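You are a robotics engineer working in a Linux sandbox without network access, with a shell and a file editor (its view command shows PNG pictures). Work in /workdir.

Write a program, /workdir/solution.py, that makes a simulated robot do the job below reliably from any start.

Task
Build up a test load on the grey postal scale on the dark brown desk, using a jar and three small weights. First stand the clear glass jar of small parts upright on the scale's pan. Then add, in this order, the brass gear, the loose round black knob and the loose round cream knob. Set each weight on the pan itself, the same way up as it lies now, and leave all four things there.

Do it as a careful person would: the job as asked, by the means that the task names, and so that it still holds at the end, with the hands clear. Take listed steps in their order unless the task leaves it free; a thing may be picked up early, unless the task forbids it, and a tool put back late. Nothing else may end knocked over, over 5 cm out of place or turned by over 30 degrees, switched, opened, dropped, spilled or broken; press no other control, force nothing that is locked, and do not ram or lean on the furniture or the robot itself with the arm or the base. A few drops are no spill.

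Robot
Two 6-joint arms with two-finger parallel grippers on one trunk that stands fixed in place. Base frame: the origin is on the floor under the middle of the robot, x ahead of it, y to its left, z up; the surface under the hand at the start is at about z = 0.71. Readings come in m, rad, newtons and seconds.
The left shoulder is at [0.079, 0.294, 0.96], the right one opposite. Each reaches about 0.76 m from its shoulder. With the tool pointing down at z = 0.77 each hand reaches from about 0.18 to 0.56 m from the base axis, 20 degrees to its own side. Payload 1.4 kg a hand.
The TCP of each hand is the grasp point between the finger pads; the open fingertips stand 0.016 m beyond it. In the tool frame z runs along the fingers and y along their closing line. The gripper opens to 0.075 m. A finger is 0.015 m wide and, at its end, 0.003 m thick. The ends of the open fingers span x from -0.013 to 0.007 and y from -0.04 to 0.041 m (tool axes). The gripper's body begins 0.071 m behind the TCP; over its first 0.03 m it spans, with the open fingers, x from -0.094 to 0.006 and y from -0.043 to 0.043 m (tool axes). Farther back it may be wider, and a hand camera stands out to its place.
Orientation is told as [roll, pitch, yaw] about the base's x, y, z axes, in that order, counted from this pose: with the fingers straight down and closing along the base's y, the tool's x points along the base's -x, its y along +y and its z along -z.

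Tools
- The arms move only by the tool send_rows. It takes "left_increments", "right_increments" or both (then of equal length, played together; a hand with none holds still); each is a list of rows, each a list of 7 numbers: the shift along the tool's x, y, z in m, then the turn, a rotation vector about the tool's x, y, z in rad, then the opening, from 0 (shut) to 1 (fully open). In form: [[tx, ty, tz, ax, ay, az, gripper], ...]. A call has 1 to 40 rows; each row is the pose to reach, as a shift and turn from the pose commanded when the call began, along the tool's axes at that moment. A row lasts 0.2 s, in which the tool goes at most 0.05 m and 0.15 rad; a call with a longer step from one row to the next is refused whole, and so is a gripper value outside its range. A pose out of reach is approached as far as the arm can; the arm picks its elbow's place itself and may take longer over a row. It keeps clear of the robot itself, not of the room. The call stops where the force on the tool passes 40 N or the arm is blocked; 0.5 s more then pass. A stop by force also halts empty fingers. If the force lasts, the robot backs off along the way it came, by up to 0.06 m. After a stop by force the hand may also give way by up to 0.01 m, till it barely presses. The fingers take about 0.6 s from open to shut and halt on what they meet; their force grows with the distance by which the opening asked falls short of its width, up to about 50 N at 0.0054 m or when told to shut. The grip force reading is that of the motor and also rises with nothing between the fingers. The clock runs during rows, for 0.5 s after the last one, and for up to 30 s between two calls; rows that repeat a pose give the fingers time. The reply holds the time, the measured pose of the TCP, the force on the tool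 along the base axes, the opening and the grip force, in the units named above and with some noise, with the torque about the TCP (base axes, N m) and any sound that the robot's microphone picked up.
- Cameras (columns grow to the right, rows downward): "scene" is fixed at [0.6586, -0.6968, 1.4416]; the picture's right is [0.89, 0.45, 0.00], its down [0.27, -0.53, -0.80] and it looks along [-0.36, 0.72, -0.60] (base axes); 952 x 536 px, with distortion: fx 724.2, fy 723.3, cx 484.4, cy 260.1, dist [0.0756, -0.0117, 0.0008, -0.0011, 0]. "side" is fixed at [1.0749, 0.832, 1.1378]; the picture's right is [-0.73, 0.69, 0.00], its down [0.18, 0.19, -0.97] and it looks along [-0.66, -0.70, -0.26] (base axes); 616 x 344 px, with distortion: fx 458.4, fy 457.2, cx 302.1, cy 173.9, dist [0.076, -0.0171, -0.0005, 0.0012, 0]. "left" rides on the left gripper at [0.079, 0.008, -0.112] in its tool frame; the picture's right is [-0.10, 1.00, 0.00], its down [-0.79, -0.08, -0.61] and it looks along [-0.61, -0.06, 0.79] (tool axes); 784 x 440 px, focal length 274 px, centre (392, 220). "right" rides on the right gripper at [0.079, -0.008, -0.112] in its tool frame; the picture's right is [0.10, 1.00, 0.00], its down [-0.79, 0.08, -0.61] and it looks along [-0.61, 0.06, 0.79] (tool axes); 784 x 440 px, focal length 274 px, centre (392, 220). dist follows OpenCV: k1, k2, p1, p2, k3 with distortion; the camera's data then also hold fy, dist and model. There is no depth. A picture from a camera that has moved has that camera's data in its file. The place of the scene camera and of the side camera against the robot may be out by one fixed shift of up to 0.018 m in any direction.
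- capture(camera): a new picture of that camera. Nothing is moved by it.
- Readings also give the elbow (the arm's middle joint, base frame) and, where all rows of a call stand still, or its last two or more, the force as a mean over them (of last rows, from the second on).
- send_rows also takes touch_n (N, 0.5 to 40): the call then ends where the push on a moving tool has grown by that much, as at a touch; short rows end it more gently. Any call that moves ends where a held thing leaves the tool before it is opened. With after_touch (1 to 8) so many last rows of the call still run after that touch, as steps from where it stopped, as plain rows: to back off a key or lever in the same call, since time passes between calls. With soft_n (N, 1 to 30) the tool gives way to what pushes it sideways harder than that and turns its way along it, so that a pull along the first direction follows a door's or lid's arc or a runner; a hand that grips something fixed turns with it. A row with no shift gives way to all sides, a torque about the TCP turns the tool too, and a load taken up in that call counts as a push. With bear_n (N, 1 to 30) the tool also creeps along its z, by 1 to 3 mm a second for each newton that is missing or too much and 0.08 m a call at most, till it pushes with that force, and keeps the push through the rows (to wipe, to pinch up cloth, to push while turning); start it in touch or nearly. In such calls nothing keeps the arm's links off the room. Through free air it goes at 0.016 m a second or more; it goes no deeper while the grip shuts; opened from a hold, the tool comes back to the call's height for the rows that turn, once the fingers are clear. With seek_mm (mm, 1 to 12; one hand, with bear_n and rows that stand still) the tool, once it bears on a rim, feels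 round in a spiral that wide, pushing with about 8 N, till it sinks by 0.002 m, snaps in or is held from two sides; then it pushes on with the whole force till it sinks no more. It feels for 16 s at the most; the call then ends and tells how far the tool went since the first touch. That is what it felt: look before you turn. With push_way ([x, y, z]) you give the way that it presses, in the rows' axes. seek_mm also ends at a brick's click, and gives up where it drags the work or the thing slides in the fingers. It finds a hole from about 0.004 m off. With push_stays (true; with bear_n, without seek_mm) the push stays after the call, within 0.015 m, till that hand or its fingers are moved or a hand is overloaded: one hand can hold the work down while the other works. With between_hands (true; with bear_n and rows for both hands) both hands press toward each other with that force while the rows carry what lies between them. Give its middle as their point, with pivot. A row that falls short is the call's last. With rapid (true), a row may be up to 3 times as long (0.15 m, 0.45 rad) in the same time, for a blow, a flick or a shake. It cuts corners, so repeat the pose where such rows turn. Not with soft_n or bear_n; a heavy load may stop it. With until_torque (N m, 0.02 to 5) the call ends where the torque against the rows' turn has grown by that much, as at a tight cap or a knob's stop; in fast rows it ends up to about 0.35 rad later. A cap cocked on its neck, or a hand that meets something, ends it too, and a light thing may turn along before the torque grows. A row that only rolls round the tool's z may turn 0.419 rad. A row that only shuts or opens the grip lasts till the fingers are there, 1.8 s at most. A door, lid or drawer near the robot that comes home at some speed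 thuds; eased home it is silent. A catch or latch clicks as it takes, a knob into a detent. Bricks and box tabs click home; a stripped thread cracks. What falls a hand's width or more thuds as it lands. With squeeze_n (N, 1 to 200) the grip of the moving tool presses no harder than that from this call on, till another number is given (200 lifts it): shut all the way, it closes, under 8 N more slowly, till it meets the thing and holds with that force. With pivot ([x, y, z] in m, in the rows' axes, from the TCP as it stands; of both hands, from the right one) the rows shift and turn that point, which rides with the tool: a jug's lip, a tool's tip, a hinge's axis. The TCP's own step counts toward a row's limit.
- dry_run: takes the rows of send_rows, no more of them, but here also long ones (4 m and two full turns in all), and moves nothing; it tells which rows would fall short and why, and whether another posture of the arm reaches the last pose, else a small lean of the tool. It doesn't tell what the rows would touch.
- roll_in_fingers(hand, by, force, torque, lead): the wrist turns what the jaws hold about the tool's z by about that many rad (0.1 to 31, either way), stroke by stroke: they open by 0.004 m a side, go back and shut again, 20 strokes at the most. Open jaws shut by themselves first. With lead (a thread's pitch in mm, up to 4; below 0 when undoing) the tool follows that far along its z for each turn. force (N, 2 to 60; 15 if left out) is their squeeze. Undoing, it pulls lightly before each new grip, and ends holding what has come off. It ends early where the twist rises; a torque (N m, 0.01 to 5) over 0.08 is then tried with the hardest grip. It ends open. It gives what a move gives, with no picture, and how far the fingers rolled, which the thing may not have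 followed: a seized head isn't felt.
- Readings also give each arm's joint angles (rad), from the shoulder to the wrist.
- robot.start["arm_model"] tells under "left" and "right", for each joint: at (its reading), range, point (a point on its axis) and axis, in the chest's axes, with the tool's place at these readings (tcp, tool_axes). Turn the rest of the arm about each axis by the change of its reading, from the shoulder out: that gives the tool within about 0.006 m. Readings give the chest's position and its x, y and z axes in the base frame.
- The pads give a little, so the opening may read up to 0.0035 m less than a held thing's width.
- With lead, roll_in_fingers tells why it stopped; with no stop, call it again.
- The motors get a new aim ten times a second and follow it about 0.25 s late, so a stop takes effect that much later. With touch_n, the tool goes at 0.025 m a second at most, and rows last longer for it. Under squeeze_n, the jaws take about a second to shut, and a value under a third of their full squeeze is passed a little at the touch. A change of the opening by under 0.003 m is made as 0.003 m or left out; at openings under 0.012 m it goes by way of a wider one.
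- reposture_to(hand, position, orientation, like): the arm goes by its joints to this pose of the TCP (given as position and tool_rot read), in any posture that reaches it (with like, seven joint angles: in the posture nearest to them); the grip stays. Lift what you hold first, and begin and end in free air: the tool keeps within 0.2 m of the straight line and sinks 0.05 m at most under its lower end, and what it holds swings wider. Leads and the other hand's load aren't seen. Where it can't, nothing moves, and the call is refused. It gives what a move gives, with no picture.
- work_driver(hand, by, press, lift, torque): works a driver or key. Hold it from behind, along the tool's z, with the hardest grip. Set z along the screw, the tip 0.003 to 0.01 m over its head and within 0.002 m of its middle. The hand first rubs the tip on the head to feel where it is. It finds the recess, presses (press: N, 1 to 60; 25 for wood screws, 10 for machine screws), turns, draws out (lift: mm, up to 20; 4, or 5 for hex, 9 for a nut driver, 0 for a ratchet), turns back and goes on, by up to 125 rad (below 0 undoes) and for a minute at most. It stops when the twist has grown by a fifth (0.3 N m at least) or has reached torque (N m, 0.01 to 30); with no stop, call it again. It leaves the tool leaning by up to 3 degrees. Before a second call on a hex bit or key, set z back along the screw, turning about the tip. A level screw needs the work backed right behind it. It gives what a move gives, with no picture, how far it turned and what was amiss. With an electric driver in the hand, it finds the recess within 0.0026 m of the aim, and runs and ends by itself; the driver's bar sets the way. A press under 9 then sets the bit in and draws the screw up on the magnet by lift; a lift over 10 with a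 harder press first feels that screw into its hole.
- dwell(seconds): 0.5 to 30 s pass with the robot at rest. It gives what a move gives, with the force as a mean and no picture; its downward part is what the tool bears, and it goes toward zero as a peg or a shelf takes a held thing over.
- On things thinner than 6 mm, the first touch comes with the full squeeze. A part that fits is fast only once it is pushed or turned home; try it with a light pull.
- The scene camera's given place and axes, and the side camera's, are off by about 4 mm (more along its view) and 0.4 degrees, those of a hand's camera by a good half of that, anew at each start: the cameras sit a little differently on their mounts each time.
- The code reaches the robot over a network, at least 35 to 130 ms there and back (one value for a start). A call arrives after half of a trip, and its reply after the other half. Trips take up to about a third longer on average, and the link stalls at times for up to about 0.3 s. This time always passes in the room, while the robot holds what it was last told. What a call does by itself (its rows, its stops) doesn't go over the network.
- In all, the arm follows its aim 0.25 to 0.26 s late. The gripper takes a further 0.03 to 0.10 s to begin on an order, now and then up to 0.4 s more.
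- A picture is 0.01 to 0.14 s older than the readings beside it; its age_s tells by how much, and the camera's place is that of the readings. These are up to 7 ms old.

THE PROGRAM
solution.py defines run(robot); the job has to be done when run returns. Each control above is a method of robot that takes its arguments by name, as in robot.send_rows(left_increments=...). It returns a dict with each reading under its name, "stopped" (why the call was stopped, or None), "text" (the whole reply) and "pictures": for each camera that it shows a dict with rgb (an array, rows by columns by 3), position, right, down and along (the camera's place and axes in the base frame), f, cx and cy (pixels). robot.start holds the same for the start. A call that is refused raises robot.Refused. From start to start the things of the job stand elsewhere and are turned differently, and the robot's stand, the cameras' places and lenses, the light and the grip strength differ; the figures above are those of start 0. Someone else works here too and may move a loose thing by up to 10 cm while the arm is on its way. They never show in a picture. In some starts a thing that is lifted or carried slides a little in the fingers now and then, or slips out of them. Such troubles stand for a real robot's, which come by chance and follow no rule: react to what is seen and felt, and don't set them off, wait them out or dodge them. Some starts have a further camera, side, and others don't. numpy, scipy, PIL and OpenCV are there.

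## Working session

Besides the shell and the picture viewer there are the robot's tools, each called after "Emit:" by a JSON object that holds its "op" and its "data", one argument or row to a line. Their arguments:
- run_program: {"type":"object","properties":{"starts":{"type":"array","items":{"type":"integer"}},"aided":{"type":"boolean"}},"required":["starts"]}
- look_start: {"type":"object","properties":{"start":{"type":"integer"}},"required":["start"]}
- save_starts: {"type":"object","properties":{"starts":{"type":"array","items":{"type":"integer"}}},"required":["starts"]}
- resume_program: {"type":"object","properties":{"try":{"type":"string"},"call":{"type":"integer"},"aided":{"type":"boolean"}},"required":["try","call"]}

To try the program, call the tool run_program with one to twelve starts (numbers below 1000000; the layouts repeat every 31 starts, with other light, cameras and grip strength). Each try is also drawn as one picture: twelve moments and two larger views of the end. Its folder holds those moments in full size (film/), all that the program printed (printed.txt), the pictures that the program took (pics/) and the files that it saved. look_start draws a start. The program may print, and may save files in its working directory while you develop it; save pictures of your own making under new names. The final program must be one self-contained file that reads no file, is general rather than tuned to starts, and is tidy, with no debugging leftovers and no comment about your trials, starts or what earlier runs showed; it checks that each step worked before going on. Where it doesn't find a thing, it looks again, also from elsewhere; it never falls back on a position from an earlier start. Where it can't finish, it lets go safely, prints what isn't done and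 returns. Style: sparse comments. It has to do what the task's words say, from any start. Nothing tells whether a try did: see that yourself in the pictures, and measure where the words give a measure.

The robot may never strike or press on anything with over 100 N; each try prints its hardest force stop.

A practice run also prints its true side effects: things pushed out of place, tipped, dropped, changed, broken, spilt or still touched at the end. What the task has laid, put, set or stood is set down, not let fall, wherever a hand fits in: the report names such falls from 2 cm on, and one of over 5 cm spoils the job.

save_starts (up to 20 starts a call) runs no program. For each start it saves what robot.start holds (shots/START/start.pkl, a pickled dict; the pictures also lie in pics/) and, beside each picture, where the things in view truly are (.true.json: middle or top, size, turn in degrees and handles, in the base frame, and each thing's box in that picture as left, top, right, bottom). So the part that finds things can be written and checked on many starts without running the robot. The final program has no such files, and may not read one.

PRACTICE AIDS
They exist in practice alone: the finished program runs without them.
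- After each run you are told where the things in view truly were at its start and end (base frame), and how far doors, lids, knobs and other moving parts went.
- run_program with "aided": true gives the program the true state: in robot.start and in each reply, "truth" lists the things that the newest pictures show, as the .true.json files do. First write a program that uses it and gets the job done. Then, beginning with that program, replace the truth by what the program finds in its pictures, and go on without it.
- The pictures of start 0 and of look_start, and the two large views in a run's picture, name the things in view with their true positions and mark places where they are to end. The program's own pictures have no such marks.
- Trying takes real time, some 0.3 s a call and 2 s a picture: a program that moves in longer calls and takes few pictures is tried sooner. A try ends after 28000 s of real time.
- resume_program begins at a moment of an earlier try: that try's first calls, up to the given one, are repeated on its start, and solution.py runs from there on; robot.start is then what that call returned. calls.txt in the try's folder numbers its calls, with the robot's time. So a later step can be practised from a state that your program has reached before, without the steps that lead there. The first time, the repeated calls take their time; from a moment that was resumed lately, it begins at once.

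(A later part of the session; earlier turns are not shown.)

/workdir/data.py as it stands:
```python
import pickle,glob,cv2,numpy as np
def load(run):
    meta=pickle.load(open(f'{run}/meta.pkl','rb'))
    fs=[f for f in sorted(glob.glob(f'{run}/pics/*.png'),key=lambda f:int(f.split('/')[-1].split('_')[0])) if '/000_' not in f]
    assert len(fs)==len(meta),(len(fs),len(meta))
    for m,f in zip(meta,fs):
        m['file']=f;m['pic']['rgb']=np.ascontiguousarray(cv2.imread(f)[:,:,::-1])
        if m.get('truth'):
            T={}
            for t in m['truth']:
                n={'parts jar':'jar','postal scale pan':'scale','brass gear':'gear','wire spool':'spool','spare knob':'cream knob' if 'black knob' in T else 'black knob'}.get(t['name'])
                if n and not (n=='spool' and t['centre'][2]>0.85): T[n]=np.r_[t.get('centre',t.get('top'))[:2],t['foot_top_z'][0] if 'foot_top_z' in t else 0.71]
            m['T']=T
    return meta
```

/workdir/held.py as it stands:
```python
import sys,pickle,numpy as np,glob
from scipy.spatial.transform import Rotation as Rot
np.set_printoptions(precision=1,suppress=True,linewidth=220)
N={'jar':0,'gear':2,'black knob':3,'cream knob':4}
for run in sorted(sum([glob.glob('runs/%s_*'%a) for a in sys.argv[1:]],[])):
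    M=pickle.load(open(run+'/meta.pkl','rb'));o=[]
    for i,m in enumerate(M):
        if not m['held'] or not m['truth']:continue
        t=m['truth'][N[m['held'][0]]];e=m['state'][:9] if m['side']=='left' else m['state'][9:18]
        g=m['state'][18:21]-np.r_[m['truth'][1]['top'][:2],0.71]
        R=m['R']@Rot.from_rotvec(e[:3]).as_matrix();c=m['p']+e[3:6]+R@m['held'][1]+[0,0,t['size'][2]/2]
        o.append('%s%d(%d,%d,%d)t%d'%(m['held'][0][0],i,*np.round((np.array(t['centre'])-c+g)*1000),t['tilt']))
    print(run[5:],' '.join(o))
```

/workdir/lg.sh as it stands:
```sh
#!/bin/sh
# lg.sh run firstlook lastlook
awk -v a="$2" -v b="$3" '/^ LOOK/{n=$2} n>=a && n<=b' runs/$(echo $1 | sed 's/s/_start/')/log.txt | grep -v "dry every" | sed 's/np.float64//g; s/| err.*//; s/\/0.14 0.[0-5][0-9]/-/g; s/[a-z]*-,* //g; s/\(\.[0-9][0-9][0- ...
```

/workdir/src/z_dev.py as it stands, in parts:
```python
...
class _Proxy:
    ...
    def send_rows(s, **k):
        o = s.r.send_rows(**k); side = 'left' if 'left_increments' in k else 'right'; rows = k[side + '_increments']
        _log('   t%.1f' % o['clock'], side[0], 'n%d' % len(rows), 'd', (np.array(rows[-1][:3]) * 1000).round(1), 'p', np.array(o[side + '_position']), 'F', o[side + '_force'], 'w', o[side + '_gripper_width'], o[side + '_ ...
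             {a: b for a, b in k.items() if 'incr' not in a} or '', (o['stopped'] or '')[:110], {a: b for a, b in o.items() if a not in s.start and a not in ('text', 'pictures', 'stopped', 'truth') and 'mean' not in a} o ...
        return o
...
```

```bash
cd /workdir && python3 held.py 010; grep -n "TRANSFER\|Plan" runs/010_start5/log.txt | sed 's/np.float64//g' | cut -c1-170| head; ./lg.sh 010s5 14 26 | cut -c1-170 | head -90
```

```text
010_start12 j7(6,0,-1)t1 j8(3,2,0)t1 j9(4,3,1)t1 j10(3,2,3)t1 j11(0,3,2)t1 j12(0,3,1)t1 j13(-1,2,1)t1 j20(1,0,1)t2 j21(-1,1,1)t1 j22(-1,1,0)t0 g28(0,2,-1)t1 g29(0,3,0)t2 g30(1,5,0)t1 g31(0,1,0)t0 g32(0,1,-1)t0 b40(-1,1,0)t0 b41(0,2,0)t2 b42(0,1,0)t1 b43(0,2,1)t1 c49(2,2,0)t0 c50(2,2,1)t1 c51(1,1,0)t1 c52(1,1,0)t1 c53(1,1,1)t0 c54(1,2,1)t0
010_start13 j7(2,0,1)t0 j8(0,1,0)t2 j9(2,1,0)t0 j10(1,1,1)t0 j11(0,0,0)t0 j12(0,1,0)t0 g18(0,0,-1)t0 g19(2,-1,-1)t0 g20(1,0,-1)t0 g21(3,-1,-1)t1 g22(4,0,0)t0 g23(7,-2,0)t0 g24(8,-2,0)t0 g25(6,0,1)t1 g26(5,6,7)t1 g27(3,1,2)t2 g28(3,2,1)t2 g34(-1,3,-1)t0 g35(1,2,-1)t0 g36(3,0,0)t1 g37(2,-1,0)t2 g38(4,0,0)t1 g39(4,0,0)t1 b45(1,1,1)t0 b46(-2,-1,1)t1 b47(-2,0,1)t1 b48(-2,0,1)t0 c54(1,2,0)t0 c55(-1,1,1)t1 c56(1,1,0)t0 c57(1,0,1)t1 c58(1,1,1)t1
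010_start14 j7(-4,2,1)t1 j8(-3,2,1)t1 j9(-3,1,1)t0 j10(-1,1,0)t1 j11(0,-1,0)t0 j12(-1,0,0)t0 j19(1,0,0)t1 j20(0,0,0)t0 j21(0,1,0)t0 j27(1,1,1)t1 j28(0,1,0)t0 j29(0,0,0)t0 j37(0,0,1)t0 j38(0,0,0)t0 j39(0,1,0)t0 g45(1,3,0)t0 g46(-2,5,2)t0 g47(-2,3,3)t1 g48(-2,4,3)t0 b54(1,0,1)t0 b55(1,2,2)t1 b56(1,1,1)t1 b57(1,0,1)t1 c63(2,0,1)t0 c64(1,1,0)t1 c65(1,1,1)t1 c66(1,0,0)t1 c67(0,0,0)t1
010_start15 j7(5,-1,-1)t1 j8(2,-1,1)t1 j9(3,1,0)t1 j10(0,1,1)t2 j11(2,1,0)t1 j12(1,0,0)t1 g18(-2,1,-1)t0 g19(2,-2,2)t1 g20(-1,1,1)t2 g21(1,0,1)t0 g22(1,0,1)t1 b28(2,0,1)t0 b29(0,1,1)t1 b30(0,0,1)t0 b31(0,0,1)t1 c37(0,0,-2)t4 c38(1,0,-1)t2 c39(1,0,-2)t3
010_start16 j7(2,0,0)t0 j8(0,2,1)t1 j9(0,1,2)t1 j10(0,1,0)t1 j11(0,1,0)t1 g17(2,1,-1)t1 g18(1,1,-1)t2 g19(2,0,0)t1 g20(1,0,1)t1 g21(1,0,0)t0 b34(1,-1,1)t0 b35(2,-1,2)t1 b36(2,0,0)t0 b37(2,0,0)t1 c43(-1,1,0)t0 c44(1,0,-1)t1 c45(2,1,-1)t1
010_start5 j7(1,-1,0)t1 j8(-3,-1,2)t1 j9(-2,0,2)t2 j10(-1,0,0)t1 j11(0,1,1)t1 j22(3,2,-3)t1 j23(1,0,-6)t1 j24(1,0,-5)t0 g30(0,5,-2)t0 g31(0,0,-1)t1 g32(2,4,0)t1 g33(0,6,0)t0 g34(-1,2,0)t1 g35(0,1,0)t1 g36(0,1,0)t0 j43(1,0,0)t1 j44(-1,0,1)t0 j45(-1,0,1)t0 j51(2,3,-2)t0 j52(2,1,-2)t1 j53(2,1,-1)t0 j60(2,1,0)t2 j61(-1,0,0)t1 j62(-1,0,1)t0 j69(3,3,-2)t1 j70(2,0,-2)t1 j71(3,1,-2)t0 j77(0,1,0)t1 j78(0,0,1)t0 j79(-1,0,1)t0 j85(0,1,0)t1 j86(-1,1,0)t0 j87(0,0,0)t0 j93(1,1,0)t1 j94(0,0,0)t0 j95(-1,0,0)t0 j101(1,1,-1)t1 j102(-1,-1,0)t1 j103(0,-1,1)t0 j109(0,2,1)t1 j110(-1,0,0)t1 j111(0,0,1)t0 j117(2,1,1)t1 j118(-1,-1,0)t1 j119(-1,-1,0)t0 j125(3,3,0)t1 j126(1,1,-2)t1 j127(1,1,-1)t1 j133(0,1,0)t0 j134(0,-1,1)t0 j135(0,0,0)t1
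15:TRANSFER jar
18:  -> Plan(cost=(0.4904750499557835), arm='right', tilt=0.46, yaw=(-0.667164877214537), end_yaw=(0.26943480135986614), spot=array([ 0.043 , -0.0335]))
74:TRANSFER jar
77:  -> Plan(cost=(0.5285173580490186), arm='right', tilt=0.58, yaw=(0.02367700746582818), end_yaw=(0.2723541072318589), spot=array([ 0.043 , -0.0335]))
105:TRANSFER jar
108:  -> Plan(cost=(0.7813230556430701), arm='right', tilt=0.7, yaw=(0.5239660587830062), end_yaw=(0.2719194618596114), spot=array([ 0.043 , -0.0335]))
155:TRANSFER gear
159:  -> Plan(cost=(0.5708459662984736), arm='left', tilt=0.7, yaw=(-1.1606738661214835), end_yaw=(-0.672113950388521), spot=array([0.0122, 0.0395]))
221:TRANSFER jar
225:  -> Plan(cost=(0.7869109262102661), arm='right', tilt=0.7, yaw=(0.5317161457081349), end_yaw=(0.2787521749628112), spot=array([ 0.043 , -0.0335]))
 LOOK 14 0.2s scale/0 0.80, jar/0 0.88, 
 est-true sc[ 0 -1 0] ja[-1 -2 0] ge[ 1 -3 0] bl[ 1 -2 0] cr[ 1 -2 0]
LINE_UP jar 0.0730 0.005
 t55.1 r n3 d [ 2.3 -2.6 57.4] p [ 0.5287 -0.1503 0.889 ] F [-6.7, -3.0, -0.6] w 0.075 0.1 {"right joints allow a turn about the tool's z of": [1.745, -2.269]}
 t55.9 r n1 d [-1.6 -1.2 6.5] p [ 0.534 -0.151 0.8863] F [-4.9, -1.5, -0.2] w 0.075 0.1 {"right joints allow a turn about the tool's z of": [1.745, -2.269]}
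 LOOK 15 0.1s scale/0 0.79, jar/0 0.86, 
 est-true sc[ 0 -1 0] ja[-1 -2 0] ge[ 1 -3 0] bl[ 1 -2 0] cr[ 1 -2 0]
LINE_UP jar 0.0 0.004
 t57.7 r n5 d [ 1.3 -1.7 89.1] p [ 0.5829 -0.1534 0.8121] F [-9.8, -1.8, 1.6] w 0.075 0.0 {"right joints allow a turn about the tool's z of": [1.745, -2.269]}
 t58.5 r n1 d [1.6 1.8 0.3] p [ 0.5846 -0.1512 0.8128] F [-2.3, -0.5, 0.6] w 0.075 0.0 {"right joints allow a turn about the tool's z of": [1.745, -2.269]}
 t59.3 r n1 d [ 3.4 -0.3 -0.1] p [ 0.584 -0.151 0.8113] F [0.7, 0.3, 1.7] w 0.075 0.0 {"right joints allow a turn about the tool's z of": [1.745, -2.269]}
 t60.1 r n1 d [ 2.1 -0.5 -1. ] p [ 0.5816 -0.1514 0.8092] F [3.4, 0.2, 0.2] w 0.075 0.0 {"right joints allow a turn about the tool's z of": [1.745, -2.269]}
 LOOK 16 0.4s scale/0 0.75, jar/0 0.60, jar/0.035 0.43, 
 est-true sc[ 0 -1 0] ja[-1 -2 0] ge[ 1 -3 0] bl[ 1 -2 0] cr[ 1 -2 0]
 LOOK 17 0.4s scale/0 0.74, jar/0 0.63, jar/0.035 0.43, 
 est-true sc[ 0 -1 0] ja[-1 -2 0] ge[ 1 -3 0] bl[ 1 -2 0] cr[ 1 -2 0]
 SETBACK in line_up the jar is no longer where it was
 SETBACK in pick the jar is no longer where it was
WITHDRAW right
 t62.7 r n5 d [-49.5 -0.5 -77.4] p [ 0.5786 -0.1511 0.8872] F [6.3, 1.2, -0.8] w 0.075 0.1 {"right joints allow a turn about the tool's z of": [1.745, -2.269]}
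 t63.5 r n1 d [ -9.7 -0.6 -10.3] p [ 0.5816 -0.1519 0.9026] F [-1.3, 0.3, -2.1] w 0.075 0.1 {"right joints allow a turn about the tool's z of": [1.745, -2.269]}
 LOOK 18 0.2s scale/0 0.72, jar/None 0.77, 
 est-true sc[ 0 -1 0] ja[-1 -1 0] ge[ 1 -3 0] bl[ 2 -2 0] cr[ 1 -2 0]
 SETBACK in transfer the jar is no longer where it was
TRANSFER jar
CHOOSE jar
 -> Plan(cost=(0.7813), arm='right', tilt=0.7, yaw=(0.5239), end_yaw=(0.2719), spot=array([ 0.043 , -0.0335]))
PICK jar
 t65.7 r n5 d [ 58.9 -49.9 -68.8] p [ 0.4985 -0.2035 0.9337] F [4.7, 1.6, 0.5] w 0.075 0.0 {"right joints allow a turn about the tool's z of": [2.443, -1.745]}
LINE_UP jar 0.118 0.02
 LOOK 19 0.1s scale/0 0.80, jar/0 0.90, 
 est-true sc[ 0 -1 0] ja[-1 -1 0] ge[ 1 -3 0] bl[ 2 -2 0] cr[ 2 -2 0] sp[ 1 -1 0]
LINE_UP jar 0.0730 0.005
 t67.3 r n4 d [ 5.8 1.1 62.4] p [ 0.5267 -0.1877 0.8869] F [-8.0, -3.7, -1.9] w 0.075 0.1 {"right joints allow a turn about the tool's z of": [2.269, -1.745]}
 t68.1 r n1 d [-0.1 0.8 5.9] p [ 0.5296 -0.1847 0.8823] F [-8.7, -2.4, -0.1] w 0.075 0.1 {"right joints allow a turn about the tool's z of": [2.269, -1.745]}
 LOOK 20 0.1s scale/0 0.79, jar/0 0.86, 
 est-true sc[ 0 -1 0] ja[-1 -2 0] ge[ 1 -3 0] bl[ 2 -2 0] cr[ 2 -2 0] sp[ 1 -1 0]
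LINE_UP jar 0.0 0.004
 t69.9 r n5 d [-0.7 0.6 95.5] p [ 0.5822 -0.1536 0.8105] F [-7.6, -1.6, 1.4] w 0.075 0.1 {"right joints allow a turn about the tool's z of": [2.269, -1.745]}
 LOOK 21 0.1s scale/0 0.72, jar/0 0.82, 
 est-true sc[ 0 -1 0] ja[-1 -2 0] ge[ 1 -3 0] bl[ 2 -2 0] cr[ 2 -2 0]
 t71.6 r n3 d [0. 0. 0.] p [ 0.585 -0.1524 0.8119] F [-4.1, -0.8, 0.7] w 0.0549 54.2 {"right joints allow a turn about the tool's z of": [2.269, -1.745]}
 t72.6 r n2 d [-11.6 -0.1 -13.7] p [ 0.5825 -0.1532 0.8135] F [1.4, 0.4, -3.0] w 0.0549 54.0 {"right joints allow a turn about the tool's z of": [2.269, -1.745]}
 t73.5 r n2 d [-12.3 -0.6 -11.1] p [ 0.576 -0.1552 0.8163] F [2.2, 0.8, -4.4] w 0.0549 54.0 {"right joints allow a turn about the tool's z of": [2.269, -1.745]}
 t74.5 r n2 d [-15.6 -2. -5.2] p [ 0.5818 -0.1549 0.8293] F [8.2, 2.6, -5.3] w 0.0549 53.9 {"right joints allow a turn about the tool's z of": [2.269, -1.745]}
 LOOK 22 0.1s scale/0 0.93, 
 est-true sc[ 0 -1 0] ge[ 1 -3 0] bl[ 2 -2 0] cr[ 2 -2 0] HELD [ 0.587 -0.152 0.763 0.864] [-2.5472 -3.5553 3.9164]
DELIVER right
CARRY right [ 0.5685 -0.1578 0.812 ] 0.2725
 t79.4 r n19 d [ 7.3 5.9 -8.6] p [ 0.5717 -0.1545 0.8339] F [5.2, 0.9, -4.2] w 0.0549 54.2 {"right joints allow a turn about the tool's z of": [2.094, -2.094]}
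 LOOK 23 0.1s scale/0 0.91, 
 est-true sc[ 0 -1 0] ge[ 1 -3 0] bl[ 2 -2 0] cr[ 2 -2 0] HELD [ 0.578 -0.154 0.765 0.866] [-1.1339 -0.8798 6.6821]
 t80.5 r n2 d [ 9.6 -0.2 5.9] p [ 0.5691 -0.1548 0.8287] F [3.6, -0.4, -2.4] w 0.0549 54.3 {"right joints allow a turn about the tool's z of": [2.094, -2.094]}
 t81.3 r n1 d [ 4.3 -0.6 3.6] p [ 0.569 -0.155 0.8283] F [0.9, -0.2, -2.0] w 0.0549 53.7 {"right joints allow a turn about the tool's z of": [2.094, -2.094]}
 t82.2 r n1 d [ 3.9 -0.4 3.4] p [ 0.5688 -0.1555 0.8262] F [-2.7, -1.1, -0.7] w 0.0549 53.8 {"right joints allow a turn about the tool's z of": [2.094, -2.094]}
 t83.0 r n1 d [ 2.2 -0. 2.1] p [ 0.5674 -0.1562 0.8209] F [-8.0, -1.6, -2.2] w 0.0549 53.4 {"right joints allow a turn about the tool's z of": [2.094, -2.094]}
 LOOK 24 0.1s scale/0 0.91, 
 est-true sc[ 0 -1 0] ge[ 1 -3 0] bl[ 2 -2 0] cr[ 2 -2 0] HELD [ 0.573 -0.155 0.753 0.854] [-0.6291 -1.5487 6.1568]
SET_DOWN right 0.8119
 t84.4 r n3 d [5.3 0. 6.3] p [ 0.5699 -0.1555 0.818 ] F [-5.4, -0.9, 0.8] w 0.0549 53.1 {"right joints allow a turn about the tool's z of": [2.094, -2.094]}
 t85.4 r n2 d [3.5 0. 4.1] p [ 0.5728 -0.1544 0.8179] F [-3.1, -1.5, 1.5] w 0.0549 54.0 {"right joints allow a turn about the tool's z of": [2.094, -2.094]}
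 t86.4 r n2 d [3.5 0. 4. ] p [ 0.5759 -0.1536 0.8175] F [-4.5, -0.8, 4.5] w 0.0549 53.8 {"right joints allow a turn about the tool's z of": [2.094, -2.094]}
 t87.4 r n2 d [3.2 0. 3.6] p [ 0.5789 -0.1525 0.8177] F [-4.6, -0.7, 4.3] w 0.0549 53.4 {"right joints allow a turn about the tool's z of": [2.094, -2.094]}
EASE right
 t88.2 r n1 d [-0.9 -0. -1. ] p [ 0.579 -0.1524 0.818 ] F [-3.6, -1.7, 2.3] w 0.0549 53.8 {"right joints allow a turn about the tool's z of": [2.094, -2.094]}
RELEASE right
 t90.4 r n3 d [0. 0. 0.] p [ 0.5794 -0.1531 0.8183] F [1.3, -0.5, -0.6] w 0.0747 0.0 {"right joints allow a turn about the tool's z of": [2.094, -2.094]}
 t93.0 r n10 d [ 0.4 0.5 -146.9] p [ 0.4887 -0.1777 0.9163] F [5.3, 0.7, -1.4] w 0.0747 0.2 {"right joints allow a turn about the tool's z of": [2.094, -2.094]}
 LOOK 25 0.2s scale/0 0.79, jar/0 0.85, 
 est-true sc[ 0 -1 0] ja[-1 -2 0] ge[ 1 -3 0] bl[ 2 -2 0] cr[ 2 -2 0] sp[ 1 -1 0]
WITHDRAW right
 LOOK 26 0.2s scale/0 0.80, jar/0 0.84, 
 est-true sc[ 0 -1 0] ja[-2 -2 0] ge[ 1 -3 0] bl[ 2 -2 0] cr[ 2 -2 0] sp[ 1 -1 0]
TRANSFER gear
CHOOSE gear
 t96.0 r n7 d [ 146. -100.6 -249.5] p [ 0.2457 -0.3499 1.0007] F [0.2, 1.4, -4.4] w 0.0747 0.0 {"right joints allow a turn about the tool's z of": [2.269, -2.269]}
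 -> Plan(cost=(0.5708), arm='left', tilt=0.7, yaw=(-1.1606), end_yaw=(-0.6721), spot=array([0.0122, 0.0395]))
PICK gear
 t99.2 l n13 d [ 58.2 -183.1 77.7] p [0.2697 0.1666 0.9091] F [0.6, 1.2, 2.2] w 0.0399 0.0 {"left joints allow a turn about the tool's z of": [1.396, -2.967]}
LINE_UP gear 0.0699 0.02
 t101.0 l n6 d [67.8 5.1 74.6] p [0.2682 0.1645 0.8072] F [-0.6, 0.8, 2.1] w 0.0399 0.0 {"left joints allow a turn about the tool's z of": [0.873, -0.524]}
```

```bash
cd /workdir && sed -i "s/ and 'mean' not in a}/ and 'mean' not in a and 'allow' not in a}/" src/z_dev.py && sed -i 's/s\/np.float64\/\/g;/s\/np.float64\/\/g; s\/{"[a-z]* joints allow.*\/\/;/' lg.sh && ./lg.sh 010s13 21 28 | cut -c1-170 | head -60; echo; ./lg.sh 010s16 23 30 | cut -c1-170 | grep -v " t[0-9]" | head -30
```

```text
 LOOK 21 0.3s scale/0 0.73, scale/0.035 0.00, jar/0 0.83, 
 est-true sc[ 1 -3 0] ja[ 0 -3 0] bl[ 2 -2 0] cr[ 1 -2 0] HELD [ 0.549 -0.064 0.769 0.788] [-1.3844 -1.8681 1.6416]
 t81.4 r n19 d [ 16.6 -60.5 -10.5] p [ 0.5362 -0.1292 0.7884] F [6.7, 3.1, -3.6] w 0.0104 60.0 
 LOOK 22 0.3s scale/0 0.72, jar/0 0.74, 
 est-true sc[ 1 -2 0] ja[ 1 -2 0] bl[ 2 -2 0] cr[ 1 -2 0] HELD [ 0.543 -0.129 0.76 0.778] [-2.9174 -1.5875 0.3606]
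 t82.7 r n1 d [-3. 0.8 1.7] p [ 0.538 -0.1288 0.7887] F [3.1, 1.8, -2.0] w 0.0104 59.9 
 LOOK 23 0.4s scale/0 0.71, scale/0.035 0.22, jar/0 0.72, 
 est-true sc[ 1 -1 0] ja[ 1 -2 0] bl[ 2 -1 0] cr[ 1 -2 0] HELD [ 0.545 -0.129 0.761 0.779] [-5.1957 0.3613 -0.3298]
 LOOK 24 0.4s scale/0 0.72, scale/0.035 0.00, jar/0 0.72, 
 est-true sc[ 2 -1 0] ja[ 1 -1 0] bl[ 2 -1 0] cr[ 2 -2 0] HELD [ 0.545 -0.129 0.761 0.779] [-6.1537 0.7572 -0.2683]
 SETBACK in deliver the scale is no longer where it was
WITHDRAW right
CARRY right [ 0.3245 -0.0651 0.7349] 0.9848
 t84.5 r n1 d [-5.4 -0.1 -6.3] p [ 0.5382 -0.1288 0.7954] F [-0.1, 0.0, -3.2] w 0.0104 59.8 
 t86.2 r n5 d [ 23.3 75.4 -23.5] p [ 0.5038 -0.0597 0.799 ] F [5.1, 1.9, -3.0] w 0.0104 60.1 
 LOOK 25 0.8s scale/None 0.37, jar/0 0.85, 
 est-true ja[ 1 -1 0] bl[ 2 -1 0] cr[ 2 -2 0] HELD [ 0.512 -0.061 0.77 0.789] [-4.444 -1.0308 -0.8265]
 t89.1 r n7 d [66.6 53.8 -3.5] p [ 0.4399 -0.0218 0.7641] F [3.4, 2.7, -1.4] w 0.0104 59.8 
 LOOK 26 0.7s scale/None 0.17, jar/0 0.70, 
 est-true ja[ 1 -1 0] bl[ 2 -1 0] cr[ 2 -2 0] HELD [ 0.447 -0.022 0.735 0.754] [-3.9112 -6.9239 -5.5761]
 t93.4 r n14 d [ 64.5 23. -54.7] p [ 0.3566 -0.048 0.7561] F [2.2, 1.9, -2.9] w 0.0104 60.3 
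 LOOK 27 0.7s scale/None 0.27, black/0 0.46, black/0.035 0.54, 
 est-true ja[ 1 -1 0] bl[ 2 -1 0] cr[ 2 -2 0] HELD [ 0.362 -0.046 0.727 0.747] [-1.0925 -2.2221 -0.5888]
 t98.7 r n19 d [ 22.4 17.4 -21.3] p [ 0.3231 -0.0611 0.7585] F [2.5, 2.7, -2.0] w 0.0104 60.3 
 LOOK 28 0.8s scale/None 0.22, black/0 0.95, 
 est-true ja[ 1 -1 0] bl[ 2 -1 0] cr[ 2 -2 0] HELD [ 0.327 -0.058 0.729 0.749] [-1.3548 -3.1634 -0.1336]
 t101.1 r n4 d [ 6.6 -0.1 7.6] p [ 0.3249 -0.0589 0.7542] F [-0.8, -0.8, 0.8] w 0.0104 60.1 
 t102.5 r n4 d [ 6.7 -0. 7.5] p [ 0.3251 -0.059 0.7439] F [-1.8, -0.6, 2.6] w 0.0104 59.9 
 t103.5 r n2 d [2.8 0. 3.2] p [ 0.3245 -0.0585 0.7403] F [-0.2, -1.9, 2.9] w 0.0103 60.3 
 t104.6 r n2 d [2.7 0. 3. ] p [ 0.326 -0.0578 0.7379] F [-0.8, -0.6, 4.0] w 0.0103 60.0 
 t105.6 r n2 d [2.7 0. 3. ] p [ 0.3279 -0.0556 0.7375] F [-1.8, -1.6, 5.7] w 0.0103 60.4 
 t106.6 r n2 d [2.7 0. 2.9] p [ 0.3311 -0.0533 0.737 ] F [-3.0, -2.3, 5.0] w 0.0103 60.0 
 t107.6 r n2 d [2.8 0.1 2.9] p [ 0.3339 -0.0507 0.7366] F [-2.8, -2.4, 8.0] w 0.0103 59.7 
EASE right
 t108.5 r n1 d [-2.7 -0.1 -2.7] p [ 0.3338 -0.0504 0.7369] F [-0.7, -1.7, 3.8] w 0.0103 59.6 
RELEASE right
 t109.9 r n3 d [0. 0. 0.] p [ 0.3311 -0.0529 0.7342] F [-1.6, -0.7, 2.2] w 0.0403 0.2 
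 t111.7 r n6 d [ -4.1 0.3 -83.4] p [ 0.2983 -0.1005 0.7907] F [2.7, 2.8, -4.3] w 0.0403 0.0 
 t113.5 r n6 d [-78.5 -0.6 -83.2] p [ 0.2943 -0.1028 0.9029] F [-0.2, -1.3, -3.5] w 0.0403 0.0 

 LOOK 23 0.4s scale/0 0.80, jar/0 0.79, gear/0 0.95, cream/0 0.97, spool/0 0.98 
 est-true sc[2 3 0] ja[3 2 0] ge[3 2 0] bl[2 2 0] cr[3 2 0] sp[4 2 0]
TRANSFER black knob
CHOOSE black knob
 -> Plan(cost=(0.2353), arm='left', tilt=0.46, yaw=(-0.7022), end_yaw=(-0.5737), spot=array([-0.054 , 0.0334]))
PICK black knob
LINE_UP black knob 0.075 0.02
 LOOK 24 0.4s scale/0 0.84, black/0 0.98, cream/0 0.95, 
 est-true sc[2 3 0] ja[3 2 0] ge[3 2 0] bl[2 2 0] cr[3 2 0] sp[4 2 0]
LINE_UP black knob 0.03 0.005
 LOOK 25 0.6s scale/0 0.73, black/0 0.41, black/0.035 0.14, 
 est-true sc[2 3 0] ja[3 2 0] ge[3 2 0] bl[ 4 55 0] cr[3 2 0] sp[4 2 0]
 LOOK 26 0.4s scale/0 0.76, black/0 0.43, black/0.035 0.14, cream/0 0.95, 
 est-true sc[2 3 0] ja[3 2 0] ge[3 2 0] bl[ 4 55 0] cr[3 2 0] sp[4 2 0]
 SETBACK in line_up the black knob is no longer where it was
 SETBACK in pick the black knob is no longer where it was
WITHDRAW left
 LOOK 27 0.7s scale/0 0.94, jar/0 0.88, gear/0 0.98, black/None 0.31, cream/0 0.98, 
 est-true sc[2 3 0] ja[3 2 0] ge[3 2 0] cr[3 2 0] sp[4 2 0]
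 SETBACK in transfer the black knob is no longer where it was
TRANSFER black knob
UNSEEN {'black knob'} [0.324 0.0765 0.71 ]
 LOOK 28 0.6s scale/0 0.89, jar/0 0.91, gear/0 0.99, black/None 0.36, cream/0 0.98, spool/0 0.99 
 est-true sc[2 3 0] ja[2 3 0] ge[2 2 0] cr[3 2 0] sp[4 2 0]
 LOOK 29 0.6s scale/0 0.86, jar/0 0.85, gear/0 0.99, black/None 0.40, cream/0 0.99, spool/0 0.99 
 est-true sc[2 3 0] ja[2 2 0] ge[3 1 0] cr[3 1 0] sp[3 2 0]
 LOOK 30 0.4s scale/0 0.88, jar/0 0.70, gear/0 0.98, black/None 0.91, cream/0 0.99, spool/0 0.99 
 est-true sc[2 2 0] ja[3 1 0] ge[3 1 0] bl[4 2 0] cr[3 1 0] sp[3 1 0]
CHOOSE black knob
 -> Plan(cost=(0.4308), arm='left', tilt=0.58, yaw=(-1.0584), end_yaw=(-0.5745), spot=array([-0.054 , 0.0334]))
```

```bash
cd /workdir && OMP_NUM_THREADS=1 python3 rp.py 010s13 22 23 010s5 16 24 010s16 25 26
```

```text
010s13 22 scale/0 0.72, jar/0 0.75, black/0.14 0.20, cream/0.14 0.00, spool/0.14 0.00
010s13 23 scale/0 0.71, scale/0.035 0.22, scale/0.14 0.03, jar/0 0.73, black/0.14 0.18, cream/0.14 0.00, spool/0.14 0.00
010s5 16 scale/0 0.75, jar/0 0.60, jar/0.035 0.44, jar/0.14 0.44, gear/0.14 0.00, black/0.14 0.00, cream/0.14 0.00, spool/0.14 0.00
010s5 24 scale/0 0.90, gear/0.14 0.00, black/0.14 0.00, cream/0.14 0.00, spool/0.14 0.00
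010s16 25 scale/0 0.73, jar/0.14 0.00, gear/0.14 0.00, black/0 0.44, black/0.035 0.15, black/0.14 0.40, cream/0.14 0.53, spool/0.14 0.00
010s16 26 scale/0 0.76, jar/0.14 0.00, gear/0.14 0.00, black/0 0.44, black/0.035 0.14, black/0.14 0.43, cream/0 0.95, spool/0.14 0.00
```

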